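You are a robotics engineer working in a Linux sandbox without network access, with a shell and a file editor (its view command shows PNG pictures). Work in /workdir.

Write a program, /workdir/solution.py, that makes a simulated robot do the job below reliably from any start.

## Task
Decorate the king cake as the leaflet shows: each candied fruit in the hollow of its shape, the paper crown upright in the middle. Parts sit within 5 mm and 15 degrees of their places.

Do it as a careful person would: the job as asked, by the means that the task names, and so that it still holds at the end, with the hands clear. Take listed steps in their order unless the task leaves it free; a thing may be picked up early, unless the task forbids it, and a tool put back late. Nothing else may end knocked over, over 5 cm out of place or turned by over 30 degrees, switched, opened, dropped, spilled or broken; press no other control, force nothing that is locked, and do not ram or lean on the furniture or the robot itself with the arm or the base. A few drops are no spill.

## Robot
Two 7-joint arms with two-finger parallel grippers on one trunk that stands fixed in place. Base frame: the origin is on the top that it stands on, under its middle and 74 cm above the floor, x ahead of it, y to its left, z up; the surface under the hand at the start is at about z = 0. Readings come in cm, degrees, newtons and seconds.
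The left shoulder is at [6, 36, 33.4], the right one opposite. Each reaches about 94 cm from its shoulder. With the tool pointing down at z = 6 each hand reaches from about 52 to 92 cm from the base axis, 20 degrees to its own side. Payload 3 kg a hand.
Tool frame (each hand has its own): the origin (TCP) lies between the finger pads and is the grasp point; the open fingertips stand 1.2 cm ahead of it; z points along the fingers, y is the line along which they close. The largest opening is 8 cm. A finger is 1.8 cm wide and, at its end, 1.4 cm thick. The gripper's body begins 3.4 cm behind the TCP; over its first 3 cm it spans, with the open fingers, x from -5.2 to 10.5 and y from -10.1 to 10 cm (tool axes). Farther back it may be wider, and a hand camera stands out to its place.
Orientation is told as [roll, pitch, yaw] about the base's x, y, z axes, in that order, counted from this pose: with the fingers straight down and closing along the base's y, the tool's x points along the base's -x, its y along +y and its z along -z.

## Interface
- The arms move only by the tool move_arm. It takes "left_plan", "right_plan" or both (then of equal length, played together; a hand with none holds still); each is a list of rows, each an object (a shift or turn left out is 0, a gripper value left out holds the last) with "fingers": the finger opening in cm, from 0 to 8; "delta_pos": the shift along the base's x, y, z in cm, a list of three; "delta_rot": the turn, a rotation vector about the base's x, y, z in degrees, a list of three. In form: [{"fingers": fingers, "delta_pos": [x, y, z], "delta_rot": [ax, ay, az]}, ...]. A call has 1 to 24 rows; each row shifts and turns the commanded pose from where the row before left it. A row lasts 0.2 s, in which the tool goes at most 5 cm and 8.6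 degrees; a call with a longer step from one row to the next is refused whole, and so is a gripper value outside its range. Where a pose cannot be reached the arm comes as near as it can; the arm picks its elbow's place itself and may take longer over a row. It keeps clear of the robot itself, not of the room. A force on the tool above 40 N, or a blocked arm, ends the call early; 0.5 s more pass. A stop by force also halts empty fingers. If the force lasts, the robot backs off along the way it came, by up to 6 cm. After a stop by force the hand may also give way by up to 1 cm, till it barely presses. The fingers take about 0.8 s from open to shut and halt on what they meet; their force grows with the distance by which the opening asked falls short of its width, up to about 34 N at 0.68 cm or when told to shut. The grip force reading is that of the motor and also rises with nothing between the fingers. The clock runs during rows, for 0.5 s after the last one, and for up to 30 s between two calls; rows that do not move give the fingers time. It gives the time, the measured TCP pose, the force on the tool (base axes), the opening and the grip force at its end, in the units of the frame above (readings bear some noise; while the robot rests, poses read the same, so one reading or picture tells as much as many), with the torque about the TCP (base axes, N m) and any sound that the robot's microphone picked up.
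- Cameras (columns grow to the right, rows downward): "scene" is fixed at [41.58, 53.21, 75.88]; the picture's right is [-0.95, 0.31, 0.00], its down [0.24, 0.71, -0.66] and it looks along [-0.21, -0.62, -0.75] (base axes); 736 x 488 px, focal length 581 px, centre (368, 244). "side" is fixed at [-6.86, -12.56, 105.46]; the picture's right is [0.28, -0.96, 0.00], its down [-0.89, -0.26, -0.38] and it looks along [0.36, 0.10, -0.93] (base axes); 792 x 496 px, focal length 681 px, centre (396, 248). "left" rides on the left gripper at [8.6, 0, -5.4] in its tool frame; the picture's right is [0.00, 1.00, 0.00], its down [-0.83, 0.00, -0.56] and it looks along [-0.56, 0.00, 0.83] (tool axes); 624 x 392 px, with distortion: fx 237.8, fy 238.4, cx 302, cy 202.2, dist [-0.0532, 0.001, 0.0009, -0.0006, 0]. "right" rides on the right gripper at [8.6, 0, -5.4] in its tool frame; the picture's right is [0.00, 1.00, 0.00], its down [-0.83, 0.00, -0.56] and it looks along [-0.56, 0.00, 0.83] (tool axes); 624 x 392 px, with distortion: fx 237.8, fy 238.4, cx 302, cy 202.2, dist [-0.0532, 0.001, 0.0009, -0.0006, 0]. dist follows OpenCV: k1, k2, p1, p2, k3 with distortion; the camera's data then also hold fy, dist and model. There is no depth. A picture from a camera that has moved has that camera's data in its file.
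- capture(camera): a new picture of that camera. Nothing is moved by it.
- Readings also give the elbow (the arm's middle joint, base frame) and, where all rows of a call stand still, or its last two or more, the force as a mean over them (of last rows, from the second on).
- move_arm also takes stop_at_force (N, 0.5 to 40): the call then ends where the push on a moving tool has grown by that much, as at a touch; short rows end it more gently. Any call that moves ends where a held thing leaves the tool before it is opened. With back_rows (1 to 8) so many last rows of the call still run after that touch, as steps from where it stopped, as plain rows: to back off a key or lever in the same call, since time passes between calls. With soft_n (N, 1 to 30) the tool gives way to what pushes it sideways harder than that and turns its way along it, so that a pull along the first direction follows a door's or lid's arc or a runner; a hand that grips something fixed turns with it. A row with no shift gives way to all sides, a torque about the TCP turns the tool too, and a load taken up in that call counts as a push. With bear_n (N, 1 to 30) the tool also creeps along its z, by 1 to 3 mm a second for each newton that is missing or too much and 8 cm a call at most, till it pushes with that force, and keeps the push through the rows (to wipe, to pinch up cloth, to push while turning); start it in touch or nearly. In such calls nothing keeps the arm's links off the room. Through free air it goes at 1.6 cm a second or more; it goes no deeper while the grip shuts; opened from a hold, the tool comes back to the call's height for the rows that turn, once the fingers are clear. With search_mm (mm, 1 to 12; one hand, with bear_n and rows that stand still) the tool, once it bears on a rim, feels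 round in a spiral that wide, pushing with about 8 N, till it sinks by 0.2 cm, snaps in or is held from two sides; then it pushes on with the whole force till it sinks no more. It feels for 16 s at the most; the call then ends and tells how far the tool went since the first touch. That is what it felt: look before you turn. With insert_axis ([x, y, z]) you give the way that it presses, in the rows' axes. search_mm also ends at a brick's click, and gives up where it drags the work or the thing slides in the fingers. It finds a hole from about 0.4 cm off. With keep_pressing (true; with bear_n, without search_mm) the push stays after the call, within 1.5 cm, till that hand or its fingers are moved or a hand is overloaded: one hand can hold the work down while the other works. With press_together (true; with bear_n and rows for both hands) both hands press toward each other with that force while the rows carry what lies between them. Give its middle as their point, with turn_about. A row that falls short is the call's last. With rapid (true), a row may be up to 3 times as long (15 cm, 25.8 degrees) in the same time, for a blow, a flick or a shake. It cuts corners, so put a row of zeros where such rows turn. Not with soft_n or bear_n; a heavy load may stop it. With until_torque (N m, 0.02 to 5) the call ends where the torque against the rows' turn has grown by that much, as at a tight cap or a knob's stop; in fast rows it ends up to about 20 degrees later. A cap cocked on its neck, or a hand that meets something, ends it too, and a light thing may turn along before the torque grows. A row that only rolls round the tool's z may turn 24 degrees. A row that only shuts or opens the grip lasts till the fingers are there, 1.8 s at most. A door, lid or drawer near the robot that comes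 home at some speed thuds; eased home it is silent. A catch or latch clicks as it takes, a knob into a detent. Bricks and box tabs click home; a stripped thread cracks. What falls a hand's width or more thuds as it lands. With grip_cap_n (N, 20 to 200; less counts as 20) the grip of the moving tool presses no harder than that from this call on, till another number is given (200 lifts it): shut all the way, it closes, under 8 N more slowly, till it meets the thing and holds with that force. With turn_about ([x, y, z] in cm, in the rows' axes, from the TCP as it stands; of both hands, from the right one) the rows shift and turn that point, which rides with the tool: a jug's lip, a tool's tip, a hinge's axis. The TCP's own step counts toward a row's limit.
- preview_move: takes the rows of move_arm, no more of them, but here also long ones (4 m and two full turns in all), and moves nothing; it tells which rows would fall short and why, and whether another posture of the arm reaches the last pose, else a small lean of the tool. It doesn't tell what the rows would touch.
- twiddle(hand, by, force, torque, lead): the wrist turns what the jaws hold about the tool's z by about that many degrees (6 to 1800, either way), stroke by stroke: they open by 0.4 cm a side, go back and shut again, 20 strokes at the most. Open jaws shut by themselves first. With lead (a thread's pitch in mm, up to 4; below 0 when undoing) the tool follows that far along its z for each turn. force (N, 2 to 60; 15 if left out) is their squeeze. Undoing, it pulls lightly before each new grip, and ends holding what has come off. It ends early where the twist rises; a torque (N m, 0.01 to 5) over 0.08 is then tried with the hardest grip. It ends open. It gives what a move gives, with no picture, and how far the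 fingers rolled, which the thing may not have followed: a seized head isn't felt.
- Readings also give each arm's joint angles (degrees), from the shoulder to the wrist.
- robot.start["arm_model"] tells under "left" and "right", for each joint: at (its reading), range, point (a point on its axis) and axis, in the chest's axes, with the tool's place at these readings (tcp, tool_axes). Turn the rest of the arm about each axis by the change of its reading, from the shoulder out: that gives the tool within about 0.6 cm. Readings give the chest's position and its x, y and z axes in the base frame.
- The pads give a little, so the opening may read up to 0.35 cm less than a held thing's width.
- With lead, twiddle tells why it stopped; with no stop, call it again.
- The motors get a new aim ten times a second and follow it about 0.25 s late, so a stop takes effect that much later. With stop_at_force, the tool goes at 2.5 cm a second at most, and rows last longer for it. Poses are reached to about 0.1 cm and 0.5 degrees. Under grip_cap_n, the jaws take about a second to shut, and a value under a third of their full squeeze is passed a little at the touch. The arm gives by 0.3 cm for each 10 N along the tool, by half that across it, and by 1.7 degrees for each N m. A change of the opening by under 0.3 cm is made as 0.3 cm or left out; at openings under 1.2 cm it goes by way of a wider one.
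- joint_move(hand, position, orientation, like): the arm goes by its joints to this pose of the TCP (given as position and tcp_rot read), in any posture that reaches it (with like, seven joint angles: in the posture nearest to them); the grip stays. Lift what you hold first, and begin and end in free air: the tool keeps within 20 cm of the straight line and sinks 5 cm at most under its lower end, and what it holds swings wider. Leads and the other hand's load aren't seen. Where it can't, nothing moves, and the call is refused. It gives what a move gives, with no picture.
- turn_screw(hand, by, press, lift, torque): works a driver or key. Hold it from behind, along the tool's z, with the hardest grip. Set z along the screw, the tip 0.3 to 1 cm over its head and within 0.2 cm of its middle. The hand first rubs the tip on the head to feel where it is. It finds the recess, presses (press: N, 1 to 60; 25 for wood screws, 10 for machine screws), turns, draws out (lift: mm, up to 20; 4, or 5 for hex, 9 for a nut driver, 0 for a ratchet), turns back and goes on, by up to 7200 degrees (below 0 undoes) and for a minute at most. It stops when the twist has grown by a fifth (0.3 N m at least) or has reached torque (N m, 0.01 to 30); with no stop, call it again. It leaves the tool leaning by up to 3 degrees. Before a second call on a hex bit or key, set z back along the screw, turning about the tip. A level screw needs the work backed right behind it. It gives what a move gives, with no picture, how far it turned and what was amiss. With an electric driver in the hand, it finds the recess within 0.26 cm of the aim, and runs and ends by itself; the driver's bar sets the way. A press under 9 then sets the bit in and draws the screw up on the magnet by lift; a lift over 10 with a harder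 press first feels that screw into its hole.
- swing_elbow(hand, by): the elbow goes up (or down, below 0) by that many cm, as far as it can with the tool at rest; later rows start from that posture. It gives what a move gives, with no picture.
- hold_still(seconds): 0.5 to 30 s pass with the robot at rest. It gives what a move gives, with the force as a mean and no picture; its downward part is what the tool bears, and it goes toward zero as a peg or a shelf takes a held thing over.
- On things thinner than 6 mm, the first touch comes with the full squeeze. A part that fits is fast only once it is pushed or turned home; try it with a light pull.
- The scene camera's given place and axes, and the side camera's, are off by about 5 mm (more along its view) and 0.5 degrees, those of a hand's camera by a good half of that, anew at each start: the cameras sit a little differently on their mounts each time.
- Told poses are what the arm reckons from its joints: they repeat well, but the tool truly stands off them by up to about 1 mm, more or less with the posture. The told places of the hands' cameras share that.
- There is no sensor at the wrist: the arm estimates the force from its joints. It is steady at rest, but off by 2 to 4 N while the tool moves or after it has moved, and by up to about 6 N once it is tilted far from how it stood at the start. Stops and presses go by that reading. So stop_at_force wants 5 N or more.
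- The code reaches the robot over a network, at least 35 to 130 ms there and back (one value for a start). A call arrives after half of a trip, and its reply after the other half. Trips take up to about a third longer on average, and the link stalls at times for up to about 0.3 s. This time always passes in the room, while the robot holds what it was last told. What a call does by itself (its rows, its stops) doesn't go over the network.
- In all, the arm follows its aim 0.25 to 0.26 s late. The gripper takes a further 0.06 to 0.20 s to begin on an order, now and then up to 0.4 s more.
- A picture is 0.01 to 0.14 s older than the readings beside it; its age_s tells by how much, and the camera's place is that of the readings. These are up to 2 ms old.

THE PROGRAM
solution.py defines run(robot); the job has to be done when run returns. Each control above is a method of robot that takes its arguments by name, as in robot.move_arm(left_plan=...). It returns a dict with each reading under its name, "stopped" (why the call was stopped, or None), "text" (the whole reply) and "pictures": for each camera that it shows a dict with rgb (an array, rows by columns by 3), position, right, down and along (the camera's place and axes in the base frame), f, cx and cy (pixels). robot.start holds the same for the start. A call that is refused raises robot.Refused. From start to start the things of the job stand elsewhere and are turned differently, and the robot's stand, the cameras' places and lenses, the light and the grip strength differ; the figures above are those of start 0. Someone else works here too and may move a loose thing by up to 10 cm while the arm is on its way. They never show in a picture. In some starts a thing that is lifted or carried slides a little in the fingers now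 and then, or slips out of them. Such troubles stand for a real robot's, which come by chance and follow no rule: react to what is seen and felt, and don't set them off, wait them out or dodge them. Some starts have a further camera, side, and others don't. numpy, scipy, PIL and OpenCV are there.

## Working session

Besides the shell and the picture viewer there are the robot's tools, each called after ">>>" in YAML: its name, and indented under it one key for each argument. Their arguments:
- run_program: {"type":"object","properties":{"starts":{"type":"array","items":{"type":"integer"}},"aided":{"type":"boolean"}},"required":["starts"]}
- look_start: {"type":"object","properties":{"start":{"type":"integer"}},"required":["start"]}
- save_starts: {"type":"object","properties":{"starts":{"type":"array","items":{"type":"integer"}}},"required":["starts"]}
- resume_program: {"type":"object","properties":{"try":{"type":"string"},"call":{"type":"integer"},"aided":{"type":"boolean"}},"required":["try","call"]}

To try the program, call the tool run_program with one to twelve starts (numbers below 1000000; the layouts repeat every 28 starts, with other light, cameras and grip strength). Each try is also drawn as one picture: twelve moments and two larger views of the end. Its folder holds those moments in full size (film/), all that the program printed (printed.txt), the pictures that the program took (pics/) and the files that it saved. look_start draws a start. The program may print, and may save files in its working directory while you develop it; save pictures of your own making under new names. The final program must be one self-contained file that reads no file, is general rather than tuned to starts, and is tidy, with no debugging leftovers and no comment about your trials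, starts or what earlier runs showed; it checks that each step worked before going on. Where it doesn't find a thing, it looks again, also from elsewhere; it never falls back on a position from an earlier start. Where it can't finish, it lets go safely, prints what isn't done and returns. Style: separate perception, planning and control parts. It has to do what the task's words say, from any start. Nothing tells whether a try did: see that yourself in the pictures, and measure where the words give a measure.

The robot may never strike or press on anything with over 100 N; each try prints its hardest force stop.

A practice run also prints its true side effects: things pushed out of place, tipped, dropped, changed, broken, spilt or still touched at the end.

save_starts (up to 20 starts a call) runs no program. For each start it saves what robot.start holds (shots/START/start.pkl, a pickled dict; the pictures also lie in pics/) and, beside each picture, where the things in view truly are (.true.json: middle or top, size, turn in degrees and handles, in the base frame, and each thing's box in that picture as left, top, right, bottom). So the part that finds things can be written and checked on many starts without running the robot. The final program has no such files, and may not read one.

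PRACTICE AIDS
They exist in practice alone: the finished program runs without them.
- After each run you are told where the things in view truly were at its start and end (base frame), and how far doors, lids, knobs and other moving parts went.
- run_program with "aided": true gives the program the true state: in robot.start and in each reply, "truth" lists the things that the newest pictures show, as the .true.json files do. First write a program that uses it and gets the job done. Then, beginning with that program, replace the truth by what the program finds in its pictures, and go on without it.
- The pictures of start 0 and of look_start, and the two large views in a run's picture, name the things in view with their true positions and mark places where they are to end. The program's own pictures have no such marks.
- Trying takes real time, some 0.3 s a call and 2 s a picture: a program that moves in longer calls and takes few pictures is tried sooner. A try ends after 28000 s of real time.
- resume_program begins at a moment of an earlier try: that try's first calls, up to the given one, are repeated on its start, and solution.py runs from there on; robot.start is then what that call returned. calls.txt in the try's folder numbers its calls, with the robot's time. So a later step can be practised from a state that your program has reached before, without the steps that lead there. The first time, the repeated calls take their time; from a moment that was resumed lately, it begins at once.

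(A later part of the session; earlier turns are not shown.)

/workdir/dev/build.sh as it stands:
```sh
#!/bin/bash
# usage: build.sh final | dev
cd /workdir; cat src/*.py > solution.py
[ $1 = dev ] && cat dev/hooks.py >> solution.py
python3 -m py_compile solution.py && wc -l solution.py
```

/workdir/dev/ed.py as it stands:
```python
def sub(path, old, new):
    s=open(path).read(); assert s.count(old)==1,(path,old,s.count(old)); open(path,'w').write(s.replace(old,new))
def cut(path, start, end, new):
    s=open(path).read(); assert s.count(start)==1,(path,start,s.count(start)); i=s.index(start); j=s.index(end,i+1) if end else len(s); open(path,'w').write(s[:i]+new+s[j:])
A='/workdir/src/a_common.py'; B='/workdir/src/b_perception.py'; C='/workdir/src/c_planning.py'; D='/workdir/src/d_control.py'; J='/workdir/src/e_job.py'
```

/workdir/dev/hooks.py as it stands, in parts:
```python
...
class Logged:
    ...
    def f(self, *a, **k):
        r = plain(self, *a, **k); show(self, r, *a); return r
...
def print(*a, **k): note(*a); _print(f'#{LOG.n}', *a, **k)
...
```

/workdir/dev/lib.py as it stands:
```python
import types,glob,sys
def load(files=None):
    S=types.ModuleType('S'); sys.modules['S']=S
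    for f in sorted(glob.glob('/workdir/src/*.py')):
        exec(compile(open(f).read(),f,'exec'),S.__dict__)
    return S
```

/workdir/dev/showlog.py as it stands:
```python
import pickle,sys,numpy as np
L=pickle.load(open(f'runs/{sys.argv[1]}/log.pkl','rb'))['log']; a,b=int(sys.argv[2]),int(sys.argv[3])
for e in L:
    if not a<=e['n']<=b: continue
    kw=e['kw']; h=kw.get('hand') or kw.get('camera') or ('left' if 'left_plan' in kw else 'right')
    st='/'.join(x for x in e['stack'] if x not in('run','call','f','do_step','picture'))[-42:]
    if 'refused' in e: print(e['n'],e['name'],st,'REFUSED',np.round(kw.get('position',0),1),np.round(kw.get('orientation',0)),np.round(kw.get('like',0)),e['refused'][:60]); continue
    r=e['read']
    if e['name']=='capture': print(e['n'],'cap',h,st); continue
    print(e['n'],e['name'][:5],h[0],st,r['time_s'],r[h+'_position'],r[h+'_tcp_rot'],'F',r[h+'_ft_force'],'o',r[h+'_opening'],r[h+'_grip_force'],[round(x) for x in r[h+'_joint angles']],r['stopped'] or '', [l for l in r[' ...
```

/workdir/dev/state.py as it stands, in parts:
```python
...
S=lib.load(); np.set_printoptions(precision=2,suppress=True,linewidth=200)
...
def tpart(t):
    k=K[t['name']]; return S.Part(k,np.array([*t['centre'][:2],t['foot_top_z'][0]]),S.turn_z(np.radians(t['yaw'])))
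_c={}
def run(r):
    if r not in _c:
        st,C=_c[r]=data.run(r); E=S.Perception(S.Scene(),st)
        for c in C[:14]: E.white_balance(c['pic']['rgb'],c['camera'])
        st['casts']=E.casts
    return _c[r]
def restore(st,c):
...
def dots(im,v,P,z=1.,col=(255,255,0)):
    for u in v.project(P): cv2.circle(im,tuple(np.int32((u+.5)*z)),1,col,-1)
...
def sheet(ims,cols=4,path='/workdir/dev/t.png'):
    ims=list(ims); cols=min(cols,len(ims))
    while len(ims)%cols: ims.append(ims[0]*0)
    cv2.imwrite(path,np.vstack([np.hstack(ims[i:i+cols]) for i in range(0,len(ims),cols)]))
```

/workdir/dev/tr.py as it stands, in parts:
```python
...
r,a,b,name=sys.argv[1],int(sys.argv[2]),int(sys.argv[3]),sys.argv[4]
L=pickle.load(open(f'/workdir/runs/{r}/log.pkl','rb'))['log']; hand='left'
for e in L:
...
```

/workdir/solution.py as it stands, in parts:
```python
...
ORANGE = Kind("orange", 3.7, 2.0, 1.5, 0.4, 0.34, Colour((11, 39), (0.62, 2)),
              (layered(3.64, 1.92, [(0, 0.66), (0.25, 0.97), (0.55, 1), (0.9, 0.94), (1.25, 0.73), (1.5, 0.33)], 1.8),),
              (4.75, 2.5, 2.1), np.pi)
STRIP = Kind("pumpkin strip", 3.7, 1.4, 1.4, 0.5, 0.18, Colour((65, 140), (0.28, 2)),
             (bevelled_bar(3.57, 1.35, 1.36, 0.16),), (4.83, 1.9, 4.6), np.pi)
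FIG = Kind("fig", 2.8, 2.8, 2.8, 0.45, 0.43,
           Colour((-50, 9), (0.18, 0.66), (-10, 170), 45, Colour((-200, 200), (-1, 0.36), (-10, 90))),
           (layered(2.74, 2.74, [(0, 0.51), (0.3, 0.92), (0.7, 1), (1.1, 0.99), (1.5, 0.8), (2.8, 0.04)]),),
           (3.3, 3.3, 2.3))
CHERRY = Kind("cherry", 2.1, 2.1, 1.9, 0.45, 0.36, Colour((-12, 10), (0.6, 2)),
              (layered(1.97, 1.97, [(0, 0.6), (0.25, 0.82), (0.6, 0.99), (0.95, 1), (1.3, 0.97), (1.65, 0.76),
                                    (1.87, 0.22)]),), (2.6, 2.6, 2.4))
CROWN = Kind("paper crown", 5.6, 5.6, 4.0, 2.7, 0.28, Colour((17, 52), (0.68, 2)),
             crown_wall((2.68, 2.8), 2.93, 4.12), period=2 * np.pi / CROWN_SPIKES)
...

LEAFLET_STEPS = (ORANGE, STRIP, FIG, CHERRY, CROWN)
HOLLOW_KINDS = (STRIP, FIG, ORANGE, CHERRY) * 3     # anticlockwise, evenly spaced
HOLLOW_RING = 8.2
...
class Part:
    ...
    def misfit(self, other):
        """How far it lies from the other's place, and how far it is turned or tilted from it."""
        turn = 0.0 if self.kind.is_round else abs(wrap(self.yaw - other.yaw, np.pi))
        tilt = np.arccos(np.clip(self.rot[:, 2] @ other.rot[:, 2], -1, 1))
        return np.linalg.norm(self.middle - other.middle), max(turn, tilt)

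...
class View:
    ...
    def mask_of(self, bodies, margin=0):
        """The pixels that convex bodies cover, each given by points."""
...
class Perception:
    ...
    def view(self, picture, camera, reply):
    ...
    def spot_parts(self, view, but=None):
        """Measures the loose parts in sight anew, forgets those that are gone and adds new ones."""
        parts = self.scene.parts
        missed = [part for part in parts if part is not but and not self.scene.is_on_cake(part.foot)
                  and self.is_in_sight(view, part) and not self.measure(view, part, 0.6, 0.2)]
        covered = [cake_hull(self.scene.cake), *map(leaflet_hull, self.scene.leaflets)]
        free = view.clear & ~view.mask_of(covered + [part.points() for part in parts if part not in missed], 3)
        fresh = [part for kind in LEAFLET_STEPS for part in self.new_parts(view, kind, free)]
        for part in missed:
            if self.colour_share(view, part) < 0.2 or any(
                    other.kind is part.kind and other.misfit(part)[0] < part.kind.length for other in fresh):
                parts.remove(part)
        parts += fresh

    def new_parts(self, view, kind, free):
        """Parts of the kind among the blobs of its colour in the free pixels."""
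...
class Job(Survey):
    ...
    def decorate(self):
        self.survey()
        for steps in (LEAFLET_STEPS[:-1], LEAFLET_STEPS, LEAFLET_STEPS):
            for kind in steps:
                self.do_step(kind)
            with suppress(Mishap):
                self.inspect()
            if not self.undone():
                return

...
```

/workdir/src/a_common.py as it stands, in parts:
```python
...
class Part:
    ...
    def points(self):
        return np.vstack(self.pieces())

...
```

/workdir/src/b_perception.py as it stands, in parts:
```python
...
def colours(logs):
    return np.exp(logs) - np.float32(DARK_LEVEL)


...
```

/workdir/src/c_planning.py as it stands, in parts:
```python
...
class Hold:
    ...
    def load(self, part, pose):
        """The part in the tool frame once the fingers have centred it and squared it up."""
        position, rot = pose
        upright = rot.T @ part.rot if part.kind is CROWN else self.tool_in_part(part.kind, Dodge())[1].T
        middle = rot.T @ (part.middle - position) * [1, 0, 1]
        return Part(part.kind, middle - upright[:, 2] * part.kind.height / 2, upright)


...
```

```bash
cd /workdir/dev; cat > /tmp/ph.py <<'EOF'
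from state import *
import pickle
r='037_start112'; L=pickle.load(open(f'/workdir/runs/{r}/log.pkl','rb'))['log']
prev=set(); first=None
for e in L:
    if 'scene' not in e: continue
    near=[(n,np.round(f,1).tolist()) for n,f,R,d in e['scene']['parts'] if np.linalg.norm(f[:2]-[19.9,-57.4])<5]
    k=tuple(n for n,_ in near)
    if k!=prev: print(e['n'],e['name'],e['stack'][-4:],near)
    prev=k
ims=[]
st,C=run(r)
for c in C[-6:]:
    sc,E,v=restore(st,c)
    im=np.clip(S.colours(v.logs[0]),0,255).astype(np.uint8)[:,:,::-1].copy()
    if c['camera'] in S.HANDS:
        for p in sc.parts: dots(im,v,p.points()[::8])
    cv2.putText(im,str(c['n']),(5,20),0,.6,(0,255,255)); ims.append(im)
sheet(ims,3)
EOF
OMP_NUM_THREADS=1 PYTHONPATH=.:$PYTHONPATH python3 /tmp/ph.py; cd ..; python3 dev/showlog.py 037_start112 192 203 | cut -c1-200
```

```text
1 move_arm ['move', 'arrive', 'drive', 'call'] []
34 move_arm ['run', 'pick_up', 'set_fingers', 'call'] [('paper crown', [19.8, -57.5, 0.0])]
93 move_arm ['move', 'arrive', 'drive', 'call'] [('paper crown', [19.8, -57.5, 0.0]), ('orange', [21.3, -55.8, 0.0])]
258 move_arm ['move', 'arrive', 'drive', 'call'] [('orange', [22.1, -55.3, 0.0])]
266 joint_move ['swing', 'joint_move', 'arrive', 'call'] [('orange', [21.3, -56.0, 0.0]), ('paper crown', [20.0, -57.5, 0.0])]
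192 joint r k_from/park/travel/swing/joint_move/arrive 286.4 [52.73, -21.39, 25.22] [-4.7, -7.8, -44.4] F [0.8, -1.5, 0.5] o 2.79 0.1 [5, -4, 15, 135, -11, 50, 72]  
193 joint r k_from/park/travel/swing/joint_move/arrive 288.8 [37.17, -53.92, 36.02] [0.2, 0.0, -119.8] F [1.4, 0.0, 0.2] o 2.79 0.0 [-30, -35, 0, 148, 0, 67, 90]  
194 joint l t/look_from/travel/swing/joint_move/arrive 291.2 [28.43, 17.57, 17.91] [-0.1, 23.4, -30.1] F [1.9, -1.3, 1.6] o 2.79 0.1 [37, -16, 0, 159, 4, 60, 5]  
195 cap left look_round/look_at/look_from/look
196 joint l ick_up/park/travel/swing/joint_move/arrive 295.0 [39.79, 48.36, 36.07] [0.0, 0.1, 20.1] F [-0.4, -1.6, 0.5] o 2.79 0.1 [-19, -35, -1, 148, 0, 67, 0]  
197 move_ r pick_up/set_fingers 296.0 [37.25, -54.0, 36.0] [0.2, 0.0, -119.8] F [1.3, -0.2, -0.6] o 3.3 0.1 [-30, -35, 0, 148, 0, 67, 90]  
198 move_ r pick_up/set_fingers 300.5 [37.25, -54.0, 36.0] [0.2, 0.0, -119.8] F [1.2, -0.2, -0.4] o 2.7 0.1 [-30, -35, 0, 148, 0, 67, 90]  
199 joint r pick_up/travel/swing/joint_move/arrive 307.4 [41.23, -38.3, 10.55] [0.2, 0.0, 168.6] F [0.6, -1.6, -0.1] o 2.7 0.0 [3, -2, -7, 165, -2, 18, -171]  
200 cap right pick_up/sight/look
201 move_ r pick_up/move/arrive/drive 309.7 [41.15, -38.3, 4.88] [0.2, -0.1, 169.9] F [-0.3, -1.4, 0.9] o 2.7 0.0 [-3, 11, -1, 163, -1, 6, -173]  
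202 cap right pick_up/sight/look
203 move_ r pick_up/move/arrive/drive 312.8 [41.09, -38.29, 2.05] [0.2, -0.1, 168.9] F [1.9, 0.0, 0.8] o 2.7 0.0 [-3, 18, -1, 161, -1, 1, -172]  
```

View /workdir/dev/t.png

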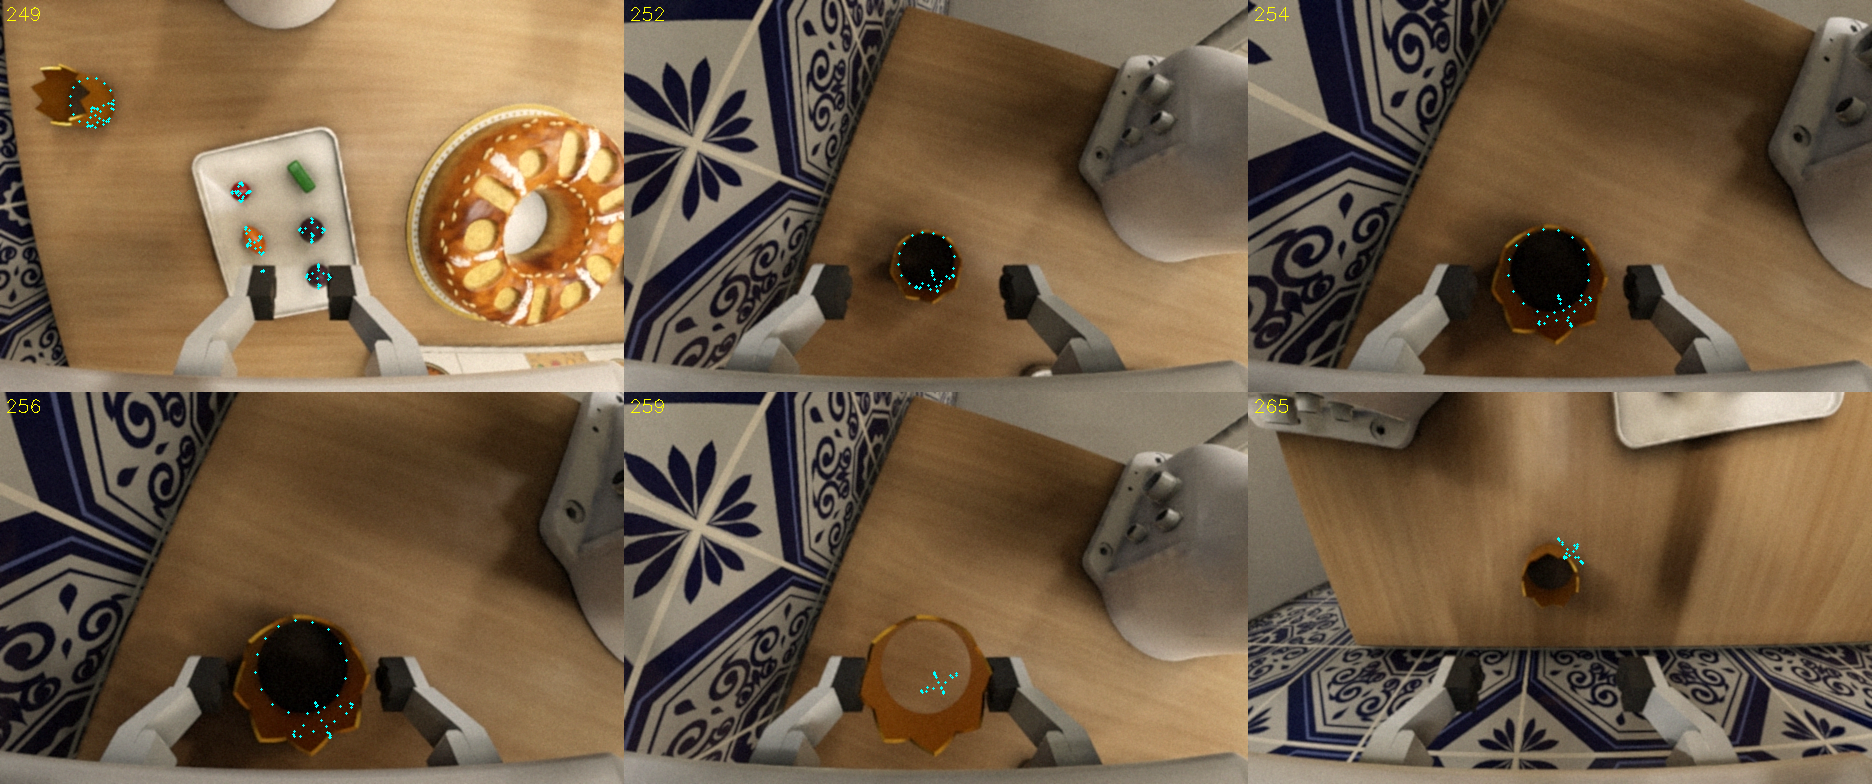

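```bash
cd /workdir/dev; python3 - <<'EOF'
from ed import *
sub(B,'''        fresh = [part for kind in LEAFLET_STEPS for part in self.new_parts(view, kind, free)]
''','''        fresh = self.new_parts(view, CROWN, free)      # first, since its wall can pass for an orange
        free = free & ~view.mask_of([part.points() for part in missed + fresh if part.kind is CROWN], 3)
        fresh += [part for kind in FRUITS for part in self.new_parts(view, kind, free)]
''')
sub(A,'''LEAFLET_STEPS = (ORANGE, STRIP, FIG, CHERRY, CROWN)
''','''FRUITS = (ORANGE, STRIP, FIG, CHERRY)
LEAFLET_STEPS = (*FRUITS, CROWN)
''')
sub(J,'(LEAFLET_STEPS[:-1], LEAFLET_STEPS, LEAFLET_STEPS)','(FRUITS, LEAFLET_STEPS, LEAFLET_STEPS)')
EOF
cat > /tmp/ph2.py <<'EOF'
from state import *
import glob,state,sys
for r in sys.argv[1:]:
    st,C=run(r); bad=[]; n=0
    for c in C:
        if c['camera'] not in S.HANDS or not c['scene']['dishes'] or c['scene']['loads']: continue
        if not any(w in c['stack'] for w in ('sight','look_round')): continue
        if not any(t['name']=='paper crown' for t in c['truth']) and n%3: n+=1; continue
        sc,E,v=restore(st,c); before=list(sc.parts); E.spot_parts(v); n+=1
        T=[tpart(t) for t in c['truth'] if t['name'] in K]
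        bad+=[(c['n'],p.kind.name,np.round(p.foot[:2]).tolist()) for p in sc.parts if p not in before and not any(t.kind is p.kind and t.misfit(p)[0]<1.5 for t in T)]
    print(r,n,bad,flush=True); state._c.clear()
EOF
export OMP_NUM_THREADS=1; export PYTHONPATH=.:$PYTHONPATH; python3 /tmp/ph2.py 037_start112 034_start74 034_start107 034_start80 034_start81 034_start82 034_start83 > /tmp/p1.txt & python3 /tmp/ph2.py 037_start116 034_start84 034_start85 034_start86 034_start93 034_start95 034_start105; wait; cat /tmp/p1.txt; cd ..; dev/build.sh final; awk 'length>120{print FILENAME": "FNR": "length}' solution.py; python3 -m pyflakes solution.py 2>&1 | head
```

```text
037_start116 39 [(233, 'orange', [37.0, -40.0])]
034_start84 31 [(298, 'orange', [35.0, 15.0])]
034_start85 26 [(42, 'orange', [38.0, -50.0])]
034_start86 31 [(126, 'orange', [2.0, 9.0]), (297, 'orange', [28.0, -38.0])]
034_start93 26 [(204, 'orange', [32.0, -76.0])]
034_start95 27 [(103, 'orange', [33.0, -73.0]), (157, 'orange', [35.0, -68.0])]
034_start105 31 [(200, 'orange', [40.0, -61.0])]
037_start112 39 [(86, 'orange', [-3.0, -11.0]), (92, 'orange', [21.0, -56.0])]
034_start74 33 []
034_start107 36 [(112, 'orange', [5.0, -13.0]), (170, 'orange', [29.0, -16.0]), (270, 'orange', [5.0, -11.0]), (279, 'orange', [6.0, -13.0])]
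034_start80 26 []
034_start81 29 [(151, 'orange', [44.0, -17.0]), (286, 'orange', [39.0, -58.0]), (288, 'orange', [40.0, -59.0])]
034_start82 26 []
034_start83 29 [(128, 'orange', [9.0, -44.0]), (261, 'fig', [57.0, -19.0])]
2028 solution.py
solution.py: 1384: 121
python3.13: No module named pyflakes
```

```bash
cd /workdir && ls && wc -l src/*.py solution.py && awk 'length>120{print FILENAME": "FNR": "length}' src/*.py && cat /tmp/ph2.py
```

```text
__pycache__
dev
pics
runs
shots
solution.py
src
start0
   280 src/a_common.py
   533 src/b_perception.py
   682 src/c_planning.py
   124 src/d_control.py
   409 src/e_job.py
  2028 solution.py
  4056 total
src/c_planning.py: 571: 121
from state import *
import glob,state,sys
for r in sys.argv[1:]:
    st,C=run(r); bad=[]; n=0
    for c in C:
        if c['camera'] not in S.HANDS or not c['scene']['dishes'] or c['scene']['loads']: continue
        if not any(w in c['stack'] for w in ('sight','look_round')): continue
        if not any(t['name']=='paper crown' for t in c['truth']) and n%3: n+=1; continue
        sc,E,v=restore(st,c); before=list(sc.parts); E.spot_parts(v); n+=1
        T=[tpart(t) for t in c['truth'] if t['name'] in K]
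        bad+=[(c['n'],p.kind.name,np.round(p.foot[:2]).tolist()) for p in sc.parts if p not in before and not any(t.kind is p.kind and t.misfit(p)[0]<1.5 for t in T)]
    print(r,n,bad,flush=True); state._c.clear()
```

```bash
cd /workdir && cat src/a_common.py && cat src/e_job.py | head -420
```

```text
"""Decorate the king cake: twelve candied fruits into their hollows, then the paper crown.

Parts: the things of the job, perception, planning, control, and the job that joins them.
Lengths are in cm, forces in N, angles in radians unless a name says degrees.
"""
import itertools
from contextlib import suppress
from copy import copy
from dataclasses import dataclass, field, replace

import cv2
import numpy as np
from scipy import ndimage
from scipy.optimize import least_squares, linear_sum_assignment
from scipy.sparse.csgraph import dijkstra
from scipy.spatial.transform import Rotation

# ======================================================================================
# The things of the job
# ======================================================================================

HANDS = ("left", "right")
UP = np.array([0.0, 0.0, 1.0])
TOOL_DOWN = np.diag([-1.0, 1.0, -1.0])
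FINGERTIP = 1.2           # how far the fingertips stand ahead of the TCP
FINGER_HALF_WIDTH = 0.9


def turn_z(angle):
    return Rotation.from_euler("z", angle).as_matrix()


def turn_y(angle):
    return Rotation.from_euler("y", angle).as_matrix()


def turn_x(angle):
    return Rotation.from_euler("x", angle).as_matrix()


def turns_between(rot_from, rot_to):
    """Rotation vectors that lead from one orientation to another."""
    return Rotation.from_matrix(rot_to @ np.swapaxes(rot_from, -1, -2)).as_rotvec()


def heading(angle):
    """The level unit vectors at the given angles."""
    angle = np.asarray(angle, float)
    return np.stack([np.cos(angle), np.sin(angle), np.zeros_like(angle)], -1)


def wrap(angle, period=2 * np.pi):
    return (angle + period / 2) % period - period / 2


def other_hand(hand):
    return HANDS[1 - HANDS.index(hand)]


def tool_pose(reply, hand):
    """The TCP and the tool's orientation, as a reply of the robot tells them."""
    turn = Rotation.from_euler("xyz", reply[f"{hand}_tcp_rot"], degrees=True)
    return np.array(reply[f"{hand}_position"], float), turn.as_matrix() @ TOOL_DOWN


def oval(length, width, squareness=2.0, count=32):
    """Points round a level oval; it is an ellipse at a squareness of 2."""
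    circle = heading(np.linspace(0, 2 * np.pi, count, endpoint=False))
    return circle / np.linalg.norm(circle, squareness, axis=1, keepdims=True) * [length / 2, width / 2, 0]


def layered(length, width, layers, squareness=2.0):
    """Points on a stack of ovals, each given as (height, share of the full size)."""
    return np.vstack([oval(length, width, squareness) * share + z * UP for z, share in layers])


def bevelled_bar(length, width, height, bevel):
    half = np.array([length, width, height]) / 2
    corners = np.array(list(itertools.product((-1, 1), repeat=3)))
    faces = [corners * (half - bevel * (1 - axis)) for axis in np.eye(3)]
    return np.vstack(faces) + height / 2 * UP


def crown_wall(radii, band, height):
    """The flat pieces of a crown's wall, two to each spike."""
    corners = [[heading(i * np.pi / CROWN_SPIKES) * radius + z * UP for radius in radii for z in (0, top)]
               for i, top in enumerate([band, height] * CROWN_SPIKES)]
    return tuple(np.array(corners[i - 1] + corners[i]) for i in range(len(corners)))


@dataclass(frozen=True)
class Colour:
    """Ranges of hue (degrees, red at 0), saturation and brightness."""
    hue: tuple
    saturation: tuple
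    brightness: tuple = (-10, 300)
    gloom: float = 25.0     # the brightness under which it can't be told from other colours
    sheen: "Colour" = None  # how it may look where it mirrors the light

    def match(self, rgb):
        """From 0 to 1, how well each pixel of a picture fits."""
        hue, saturation, brightness = cv2.split(cv2.cvtColor(np.maximum(rgb, 0), cv2.COLOR_RGB2HSV))
        fit = 1.0
        for value, (low, high), soft in ((wrap(hue, 360), self.hue, 6), (saturation, self.saturation, 0.12),
                                         (brightness, self.brightness, 20)):
            fit = fit * np.clip(np.minimum(value - low, high - value) / soft + 0.5, 0, 1)
        return fit

    def may_match(self, rgb):
        fit = np.maximum(self.match(rgb), np.clip((self.gloom - rgb.max(-1)) / 15, 0, 1))
        return np.maximum(fit, self.sheen.match(rgb)) if self.sheen else fit


@dataclass(frozen=True, eq=False)
class Kind:
    """A kind of part. Its frame lies in the middle of its foot, x along its length."""
    name: str
    length: float
    width: float
    height: float
    grip_level: float      # height of the fingertips over its foot while it is held
    bite: float            # how far under its width the fingers shut: enough to hold it, too little to spoil it
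    colour: Colour
    pieces: tuple          # sets of points whose hulls make up its shape
    hollow: tuple = ()     # length, width and squareness of its hollow in the cake
    period: float = 0.0    # the least turn after which it looks the same; 0 if it always does

    @property
    def is_round(self):
        return self.length == self.width


CROWN_SPIKES = 8
ORANGE = Kind("orange", 3.7, 2.0, 1.5, 0.4, 0.34, Colour((11, 39), (0.62, 2)),
              (layered(3.64, 1.92, [(0, 0.66), (0.25, 0.97), (0.55, 1), (0.9, 0.94), (1.25, 0.73), (1.5, 0.33)], 1.8),),
              (4.75, 2.5, 2.1), np.pi)
STRIP = Kind("pumpkin strip", 3.7, 1.4, 1.4, 0.5, 0.18, Colour((65, 140), (0.28, 2)),
             (bevelled_bar(3.57, 1.35, 1.36, 0.16),), (4.83, 1.9, 4.6), np.pi)
FIG = Kind("fig", 2.8, 2.8, 2.8, 0.45, 0.43,
           Colour((-50, 9), (0.18, 0.66), (-10, 170), 45, Colour((-200, 200), (-1, 0.36), (-10, 90))),
           (layered(2.74, 2.74, [(0, 0.51), (0.3, 0.92), (0.7, 1), (1.1, 0.99), (1.5, 0.8), (2.8, 0.04)]),),
           (3.3, 3.3, 2.3))
CHERRY = Kind("cherry", 2.1, 2.1, 1.9, 0.45, 0.36, Colour((-12, 10), (0.6, 2)),
              (layered(1.97, 1.97, [(0, 0.6), (0.25, 0.82), (0.6, 0.99), (0.95, 1), (1.3, 0.97), (1.65, 0.76),
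                                    (1.87, 0.22)]),), (2.6, 2.6, 2.4))
CROWN = Kind("paper crown", 5.6, 5.6, 4.0, 2.7, 0.28, Colour((17, 52), (0.68, 2)),
             crown_wall((2.68, 2.8), 2.93, 4.12), period=2 * np.pi / CROWN_SPIKES)
CROWN_CORE = replace(CROWN, length=0.1, width=0.1, height=3.1, grip_level=2.0)  # what fingers that fill it stand round

FRUITS = (ORANGE, STRIP, FIG, CHERRY)
LEAFLET_STEPS = (*FRUITS, CROWN)
HOLLOW_KINDS = (STRIP, FIG, ORANGE, CHERRY) * 3     # anticlockwise, evenly spaced
HOLLOW_RING = 8.2
HOLLOW_FLOOR = 4.8
HOLLOW_RIM = 5.16
CAKE_TOP = 5.6
CAKE_HALF_WIDTH = 4.2
CAKE_ROUNDING = 2.75
PLATE_RADIUS = 13.6
PLATE_TOP = 0.4
DISH_SIZE = (21.0, 16.0)
DISH_FLOOR = 0.4
DISH_RIM = 1.2
LEAFLET_WIDTH = 42.0
LEAFLET_HEIGHT = 26.5
LEAFLET_LEAN = np.radians(26.5)
LEAFLET_DEPTH = 19.5
CLUTTER_FRONT = 16.0    # x from which on other things may stand
PLACE_TOLERANCE = 0.4
TURN_TOLERANCE = np.radians(11)


@dataclass(eq=False)
class Part:
    """A fruit or the crown, or a seat where one is to go."""
    kind: Kind
    foot: np.ndarray
    rot: np.ndarray
    doubt: float = np.inf    # how far off its measured place may be

    @property
    def yaw(self):
        return np.arctan2(self.rot[1, 0], self.rot[0, 0])

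    @property
    def middle(self):
        return self.foot + self.rot[:, 2] * self.kind.height / 2

    def pieces(self):
        return [self.foot + piece @ self.rot.T for piece in self.kind.pieces]

    def points(self):
        return np.vstack(self.pieces())

    def misfit(self, other):
        """How far it lies from the other's place, and how far it is turned or tilted from it."""
        turn = 0.0 if self.kind.is_round else abs(wrap(self.yaw - other.yaw, np.pi))
        tilt = np.arccos(np.clip(self.rot[:, 2] @ other.rot[:, 2], -1, 1))
        return np.linalg.norm(self.middle - other.middle), max(turn, tilt)

    def sits_in(self, seat):
        shift, turn = self.misfit(seat)
        return self.kind is seat.kind and shift < PLACE_TOLERANCE and turn < TURN_TOLERANCE


@dataclass(eq=False)
class Flat:
    """The level pose of something that stands on the table."""
    xy: np.ndarray
    yaw: float

    def to_base(self, local):
        return np.asarray(local, float) @ turn_z(self.yaw).T + np.append(self.xy, 0)

    def to_local(self, points):
        return (np.asarray(points, float) - np.append(self.xy, 0)) @ turn_z(self.yaw)


def cake_seats(cake):
    """The twelve seats of the fruits and, last, that of the crown."""
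    angles = np.arange(len(HOLLOW_KINDS)) * 2 * np.pi / len(HOLLOW_KINDS)
    seats = [Part(kind, cake.to_base(heading(a) * HOLLOW_RING + HOLLOW_FLOOR * UP), turn_z(cake.yaw + a))
             for kind, a in zip(HOLLOW_KINDS, angles)]
    return seats + [Part(CROWN, cake.to_base(PLATE_TOP * UP), turn_z(cake.yaw))]


@dataclass
class Scene:
    """What is known of the table and of all that stands on it."""
    cake: Flat = None
    seats: list = field(default_factory=list)
    dishes: list = field(default_factory=list)
    parts: list = field(default_factory=list)
    leaflets: list = field(default_factory=list)  # the middle of each one's front edge; x leads behind it
    far_edge: float = np.inf                      # x of the wall ahead
    right_edge: float = -np.inf                   # y of the wall on the right
    left_edge: float = np.inf                     # y from which on other things stand on the table

    def put_cake(self, cake):
        """Takes a new pose of the cake; its seats and what lies on it go along."""
        if self.cake is None:
            self.seats = cake_seats(cake)
        else:
            for part in self.seats + [part for part in self.parts if self.is_on_cake(part.foot)]:
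                part.foot = cake.to_base(self.cake.to_local(part.foot))
                part.rot = turn_z(cake.yaw - self.cake.yaw) @ part.rot
        self.cake = cake

    def is_on_cake(self, point):
        return np.linalg.norm(point[:2] - self.cake.xy) < HOLLOW_RING + CAKE_HALF_WIDTH

    def rests_on_cake(self, part):
        return self.is_on_cake(part.foot) and part.foot[2] < self.level_under(part.foot) + 0.9

    def is_on_table(self, point):
        return -5 < point[0] < self.far_edge and self.right_edge < point[1] < self.left_edge - 2

    def dish_under(self, point):
        return next((dish for dish in self.dishes
                     if np.all(np.abs(dish.to_local(point)[:2]) < np.array(DISH_SIZE) / 2)), None)

    def level_under(self, point):
        """The height at which a part would rest there."""
        from_middle = np.linalg.norm(point[:2] - self.cake.xy)
        if abs(from_middle - HOLLOW_RING) < CAKE_HALF_WIDTH - 1:
            in_hollow = any(np.linalg.norm(seat.foot[:2] - point[:2]) < 0.8 for seat in self.seats)
            return HOLLOW_FLOOR if in_hollow else CAKE_TOP
        if from_middle < PLATE_RADIUS:
            return PLATE_TOP
        return DISH_FLOOR if self.dish_under(point) else 0.0

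    def empty_seats(self, kind):
        return [seat for seat in self.seats
                if seat.kind is kind and not any(part.sits_in(seat) for part in self.parts)]

    def is_seated(self, part):
        return any(part.sits_in(seat) for seat in self.seats)

    def loose_parts(self, kind):
        return [part for part in self.parts if part.kind is kind and not self.is_seated(part)]


# ======================================================================================
# The job
# ======================================================================================

TRIES_PER_STEP = 14
TRIES_PER_PLACE = 5
OVERVIEW_DISTANCE = 40.0
TABLE_VIEW_DISTANCE = 30.0
CAKE_VIEW_DISTANCES = (28.0, 24.0, 20.0)
CLOSE_VIEW_DISTANCE = 18.0
NEARLY_SHUT = 0.4


class Rig:
    """The robot in its scene: it goes by the planner's routes and takes views for the perception."""

    def __init__(self, robot):
        self.start = robot.start
        self.scene = Scene()
        self.hands = Hands(robot)
        self.planner = Planner(robot.start, self.scene)
        self.eyes = Perception(self.scene, robot.start)
        self.loads = {}     # the part that a hand holds, in its tool frame

    def look(self, camera):
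        return self.eyes.view(self.hands.picture(camera), camera, self.hands.reply)

    def travel(self, hand, goal):
        """Brings the arm into a posture along a clear route."""
        if np.abs(self.hands.posture(hand) - goal).max() < 0.06:
            return
        points = hand_points(self.hands.opening(hand), self.loads.get(hand))
        stops = self.planner.route(hand, self.hands.posture(hand), goal, self.hands.posture(other_hand(hand)), points)
        if stops is None:
            raise Blocked(f"the {hand} arm has no clear route")
        for stop in stops:
            try:
                self.swing(hand, stop)
            except Blocked:
                self.planner.shun(hand, stop)
                raise

    def swing(self, hand, goal, splits=2):
        """A straight joint move. What the robot refuses is made in halves, and at last along a straight line."""
        _, _, position, rot = self.planner.arms[hand].frames(goal)
        try:
            self.hands.joint_move(hand, position[0], rot[0], goal)
        except Declined:
            if splits:
                self.swing(hand, (self.hands.posture(hand) + goal) / 2, splits - 1)
                self.swing(hand, goal, splits - 1)
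            else:
                self.hands.move(hand, position, rot[0])

    def park(self, hand):
        self.travel(hand, self.planner.rest[hand])

    def rise(self, hand, level):
        position, _ = self.hands.aims[hand]
        if position[2] < level - 0.3:
            with suppress(Mishap):
                self.hands.move(hand, [np.append(position[:2], level)])

    def look_from(self, hand, viewpoints):
        """A view from the first of the viewpoints that the arm gets to, and that viewpoint's bearing."""
        for _, bearing, posture in viewpoints[:4]:
            with suppress(Blocked):
                self.park(other_hand(hand))
                self.travel(hand, posture)
                return self.look(hand), bearing
        raise Mishap(f"the {hand} hand has no place to look from")

    def look_at(self, point, distance, hands=None):
        """A view of the point from the hand that has it easiest."""
        options = {hand: self.planner.viewpoints(hand, point, distance) for hand in hands or self.planner.working_hands}
        hand = min(options, key=lambda hand: options[hand][0][0] if options[hand] else np.inf)
        return self.look_from(hand, options[hand])[0]

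    @property
    def cake_middle(self):
        return np.append(self.scene.cake.xy, CAKE_TOP)


class Survey(Rig):
    """Finds the things of the job."""

    def survey(self):
        views = [self.eyes.view(self.start["pictures"][hand], hand, self.start) for hand in HANDS]
        for hand in HANDS:
            self.rise(hand, HIGH_LEVEL)
            views.append(self.look(hand))
        self.map_table(views)
        for hand in HANDS:
            with suppress(Blocked):
                self.park(hand)
        parked = [self.look(camera) for camera in self.start["pictures"]]
        views += parked + [self.find_cake(parked)]
        self.map_table(views)
        self.enlist_hands([], views)
        if not self.planner.working_hands:
            raise Mishap("no hand gets a good view of the cake")
        for side in (1, -1):
            with suppress(Mishap):
                views.append(self.look_at(np.append(self.scene.cake.xy + [0, 29 * side], 0), TABLE_VIEW_DISTANCE))
        self.map_table(views)
        for view in views[:-3:-1]:
            self.eyes.spot_parts(view)

    def map_table(self, views):
        self.eyes.map_table(views)
        self.planner.choose_rest()

    def find_cake(self, views):
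        """Looks for the cake in the views, then along the table, till a view from above confirms it. Gives that."""
        for lookout in [None, *self.planner.lookouts(np.array([30.0, 0.0, 0.0]))]:
            with suppress(Mishap):
                if lookout is not None:
                    views = [self.look_at(lookout, OVERVIEW_DISTANCE)]
                if self.eyes.find_cake(views):
                    overview = self.look_at(self.cake_middle, OVERVIEW_DISTANCE)
                    if self.eyes.find_cake([overview], self.scene.cake):
                        return overview
            self.scene.cake = None
        raise Mishap("the cake is not to be seen")

    def enlist_hands(self, calibrated, views):
        """Only a hand whose camera is calibrated is given work."""
        self.planner.working_hands = [hand for hand in HANDS if hand in calibrated or self.calibrate(hand, views)]

    def calibrate(self, hand, views):
        """Fits the cake and the hand's camera to views from bearings as far apart as the arm allows."""
        bearings = []

        def price(viewpoint):
            return viewpoint[0] - 2.5 * min((abs(wrap(viewpoint[1] - bearing)) for bearing in bearings), default=0)

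        for distance in CAKE_VIEW_DISTANCES:
            with suppress(Mishap):
                viewpoints = self.planner.viewpoints(hand, self.cake_middle, distance)
                view, bearing = self.look_from(hand, sorted(viewpoints, key=price))
                views.append(view)
                if self.eyes.fit_cake(view, calibrate=True):
                    bearings.append(bearing)
        return len(bearings) >= 2

    def follow_cake(self, hands=None):
        """Looks at the cake from above and, if it has moved, takes its pose anew. Gives the view."""
        for distance in (CAKE_VIEW_DISTANCES[1], TABLE_VIEW_DISTANCE, OVERVIEW_DISTANCE):
            view = self.look_at(self.cake_middle, distance, hands)
            if not self.eyes.cake_has_moved(view):
                return view
            if self.eyes.find_cake([view], self.scene.cake) and self.eyes.fit_cake(view, calibrate=False):
                return view
        raise Mishap("the cake is not to be seen")

    def look_round(self, point):
        view = self.look_at(point, TABLE_VIEW_DISTANCE - 4)
        self.eyes.follow_dishes(view)
        self.eyes.spot_parts(view)

    def search(self, kind, near):
        """Looks round the table, beginning at a point, till there is a part of the kind for each empty seat."""
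        for point in self.planner.lookouts(near):
            if len(self.scene.loose_parts(kind)) >= len(self.scene.empty_seats(kind)):
                return
            with suppress(Mishap):
                self.look_round(point)


class Job(Survey):
    """Works through the leaflet's steps and checks each of them."""

    def __init__(self, robot):
        super().__init__(robot)
        self.last_seen = {}     # for each kind, where the part that was handled last has been

    # ---- taking a part ---------------------------------------------------------------

    def choose_transfer(self, kind):
        postures = {hand: self.hands.posture(hand) for hand in HANDS}
        task = self.scene.loose_parts(kind), self.scene.empty_seats(kind), postures
        for option in self.planner.options(*task):
            if self.planner.has_routes(option, postures[option.pick.hold.hand]):
                return option
        return None

    def pick_up(self, part, reach):
        """Closes in on the part, looking at each stage, and lifts it."""
        hand, kind = reach.hold.hand, part.kind
        self.last_seen[kind] = part.foot
        self.park(other_hand(hand))
        self.hands.set_fingers(hand, reach.opening)
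        self.travel(hand, reach.posture)
        self.sight(part, reach, leeway=1.2)
        position, rot = reach.pose(part)
        above = max(kind.height, FIG.height) + 0.5 - kind.grip_level
        self.hands.move(hand, [np.append(position[:2], self.hands.aims[hand][0][2]), position + above * UP], rot)
        self.sight(part, reach, leeway=0.8)
        position, rot = reach.pose(part)
        self.hands.move(hand, [position + above * UP, position], rot, feel=True)
        if not self.eyes.is_there(self.look(hand), part):
            raise Mishap(f"the {kind.name} is not between the fingers")
        self.hands.grip_gently(hand, kind, reach.hold.span(kind))
        self.loads[hand] = reach.hold.load(part, self.hands.pose(hand))
        self.scene.parts.remove(part)
        self.hands.move(hand, [hover_over(position, kind)], step=2.0)
        self.check_load(self.look(hand), hand)

    def sight(self, part, reach, leeway):
        """Looks at the part and its neighbours again, and makes sure that the reach still suits."""
        hand = reach.hold.hand
        view = self.look(hand)
        if not self.eyes.measure(view, part, leeway):
            self.scene.parts.remove(part)
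            self.rise(hand, HOVER + 2)
            self.look_round(part.foot)
            raise Mishap(f"the {part.kind.name} is not where it was")
        self.eyes.spot_parts(view, but=part)
        if not self.planner.is_clear(reach, part):
            raise Mishap(f"there is no room for the fingers at the {part.kind.name}")

    def check_load(self, view, hand):
        """Makes sure that the hand still holds its part, and measures how it lies in the fingers now."""
        load = self.loads[hand]
        seen = self.eyes.measure_held(view, self.hands.pose(hand), load)
        if not (self.hands.is_holding(hand) or seen and load.kind is CROWN):
            del self.loads[hand]
            self.last_seen[load.kind] = self.hands.pose(hand)[0] * [1, 1, 0]
            raise Mishap(f"the {load.kind.name} has slipped out of the fingers")
        self.loads[hand] = seen or load

    # ---- setting it down -------------------------------------------------------------

    def deliver(self, hand, seat, reach):
        """Sets the held part down as planned or, failing that, in another way or place."""
        watch_cake = True
        for _ in range(TRIES_PER_PLACE):
            try:
                return self.set_down(hand, seat, reach, watch_cake)
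            except Mishap as mishap:
                if hand not in self.loads:
                    raise
                self.rise(hand, HOVER + 2)
                self.check_load(self.look(hand), hand)
                print(f"Trying again: {mishap}.")
                if isinstance(mishap, Blocked):
                    self.planner.shun(hand, reach.posture)
                elif not isinstance(mishap, Slipped):
                    self.follow_cake([hand])
                    watch_cake = False
                seat, reach = next(self.planner.places_for(seat, reach.hold), (seat, reach))
        raise Mishap(f"the {seat.kind.name} could not be set down")

    def set_down(self, hand, seat, reach, watch_cake):
        self.travel(hand, reach.posture)
        position, rot = self.aim_load(hand, seat, reach, watch_cake)
        self.hands.move(hand, [np.append(position[:2], self.hands.aims[hand][0][2]), position + 1.2 * UP], rot, 1.5)
        position, rot = self.aim_load(hand, seat, reach, watch_cake=False)
        self.hands.move(hand, [position + 1.2 * UP, position], rot, feel=True)
        self.hands.set_fingers(hand, reach.opening)
        part = replace(seat, doubt=0.15)
        if seat.kind is CROWN:
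            part.rot = turn_z(replace(seat, rot=rot @ self.loads[hand].rot).yaw)
        self.scene.parts.append(part)
        self.last_seen[seat.kind] = seat.foot
        del self.loads[hand]
        self.hands.move(hand, [hover_over(position, seat.kind) + UP], step=1.5)
        if not (self.eyes.measure(self.look(hand), part) and part.sits_in(seat)):
            self.examine(part)

    def aim_load(self, hand, seat, reach, watch_cake):
        """Looks at the held part and the cake. Gives the pose in which to let the part go."""
        view = self.look(hand)
        self.check_load(view, hand)
        if watch_cake and seat in self.scene.seats and self.eyes.cake_has_moved(view):
            raise Mishap("the cake is not where it was")
        return reach.release_pose(self.loads[hand], seat)

    def examine(self, part):
        """Measures a doubtful part from close above, and forgets it if it is not there."""
        view = self.look_at(part.middle, CLOSE_VIEW_DISTANCE)
        part.doubt = np.inf
        if not self.eyes.measure(view, part, 1.5, np.pi / 2):
            self.scene.parts.remove(part)
            self.eyes.spot_parts(view)

    def centre_crown(self, crown, seat):
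        """Shifts a crown that stands in the cake's hole to the middle, with the fingers spread inside it."""
        for reach in self.planner.nudges(crown, seat)[:4]:
            hand = reach.hold.hand
            with suppress(Blocked):
                self.park(other_hand(hand))
                self.hands.set_fingers(hand, NEARLY_SHUT)
                self.travel(hand, reach.posture)
                break
        else:
            raise Mishap("no hand gets into the crown")
        position, rot = reach.pose(replace(seat, foot=crown.foot))
        self.hands.move(hand, [hover_over(position, CROWN_CORE), position], rot, feel=True)
        try:
            self.hands.set_fingers(hand, reach.opening)
            self.hands.move(hand, [reach.pose(seat)[0]], step=0.3, feel=True)
            crown.foot = seat.foot
        finally:
            self.hands.set_fingers(hand, NEARLY_SHUT)
        self.rise(hand, HOVER + 2)
        self.examine(crown)

    def let_go(self, hand):
        """Lowers what the hand still holds onto the table, off the cake, and lets go."""
        position, rot = self.hands.pose(hand)
        load = self.loads.pop(hand)
        foot = place = position + rot @ load.foot
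        with suppress(Mishap):
            if self.scene.is_on_cake(foot):
                place = min((spot.foot for spot in self.planner.free_spots(load.kind)),
                            key=lambda spot: np.linalg.norm(spot - foot), default=foot)
            way = [np.append(place[:2], level) + position - foot for level in (foot[2], self.scene.level_under(place))]
            self.hands.move(hand, way, feel=True)
        self.hands.set_fingers(hand, self.hands.opening(hand) + 0.7)
        self.last_seen[load.kind] = place * [1, 1, 0]

    def recover(self):
        """Leaves both hands empty and up."""
        for hand in HANDS:
            if hand in self.loads:
                with suppress(Mishap):
                    self.rise(hand, HOVER)
                    self.check_load(self.look(hand), hand)
                    self.let_go(hand)
            self.rise(hand, HOVER + 2)

    # ---- the whole -------------------------------------------------------------------

    def carry_out(self, transfer):
        hand = transfer.pick.hold.hand
        try:
            self.pick_up(transfer.part, transfer.pick)
        except Blocked:
            self.planner.shun(hand, transfer.pick.posture)
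            raise
        self.deliver(hand, transfer.seat, transfer.place)

    def do_step(self, kind):
        """Brings parts of the kind to their seats till all are filled, or nothing more can be done."""
        looked_again = False
        for _ in range(TRIES_PER_STEP):
            self.search(kind, self.last_seen.get(kind, self.cake_middle - [0, 45, CAKE_TOP]))
            parts, seats = self.scene.loose_parts(kind), self.scene.empty_seats(kind)
            if not (parts and seats):
                return
            nearest = min(parts, key=lambda part: part.misfit(seats[0]))
            try:
                if kind is CROWN and self.scene.is_on_cake(nearest.foot):
                    self.centre_crown(nearest, seats[0])
                elif transfer := self.choose_transfer(kind):
                    self.carry_out(transfer)
                elif not looked_again:
                    looked_again = True
                    self.enlist_hands(self.planner.working_hands, [])
                    self.look_round(nearest.foot)
                else:
                    print(f"No hand can bring the {kind.name} to its place now.")
                    return
            except Mishap as mishap:
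                print(f"Trying again: {mishap}.")
                self.recover()

    def inspect(self):
        """Checks from above that all that was set down on the cake still sits in its place."""
        view = self.follow_cake()
        for part in self.eyes.landmark_parts():
            if not (self.eyes.measure(view, part, 0.5) and self.scene.is_seated(part)):
                self.examine(part)

    def undone(self):
        return [kind for kind in LEAFLET_STEPS if self.scene.empty_seats(kind)]

    def decorate(self):
        self.survey()
        for steps in (FRUITS, LEAFLET_STEPS, LEAFLET_STEPS):
            for kind in steps:
                self.do_step(kind)
            with suppress(Mishap):
                self.inspect()
            if not self.undone():
                return

    def run(self):
        try:
            self.decorate()
        except Mishap as mishap:
            print(f"Giving up: {mishap}.")
        self.recover()
        for hand in HANDS:
            with suppress(Blocked):
                self.park(hand)
        for kind in self.undone():
            print(f"Not done: {len(self.scene.empty_seats(kind))} x {kind.name}.")
        if not self.scene.seats:
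            print("Not done: nothing is on the cake.")
        elif not self.undone():
            print("The cake is decorated.")


def run(robot):
    Job(robot).run()
```

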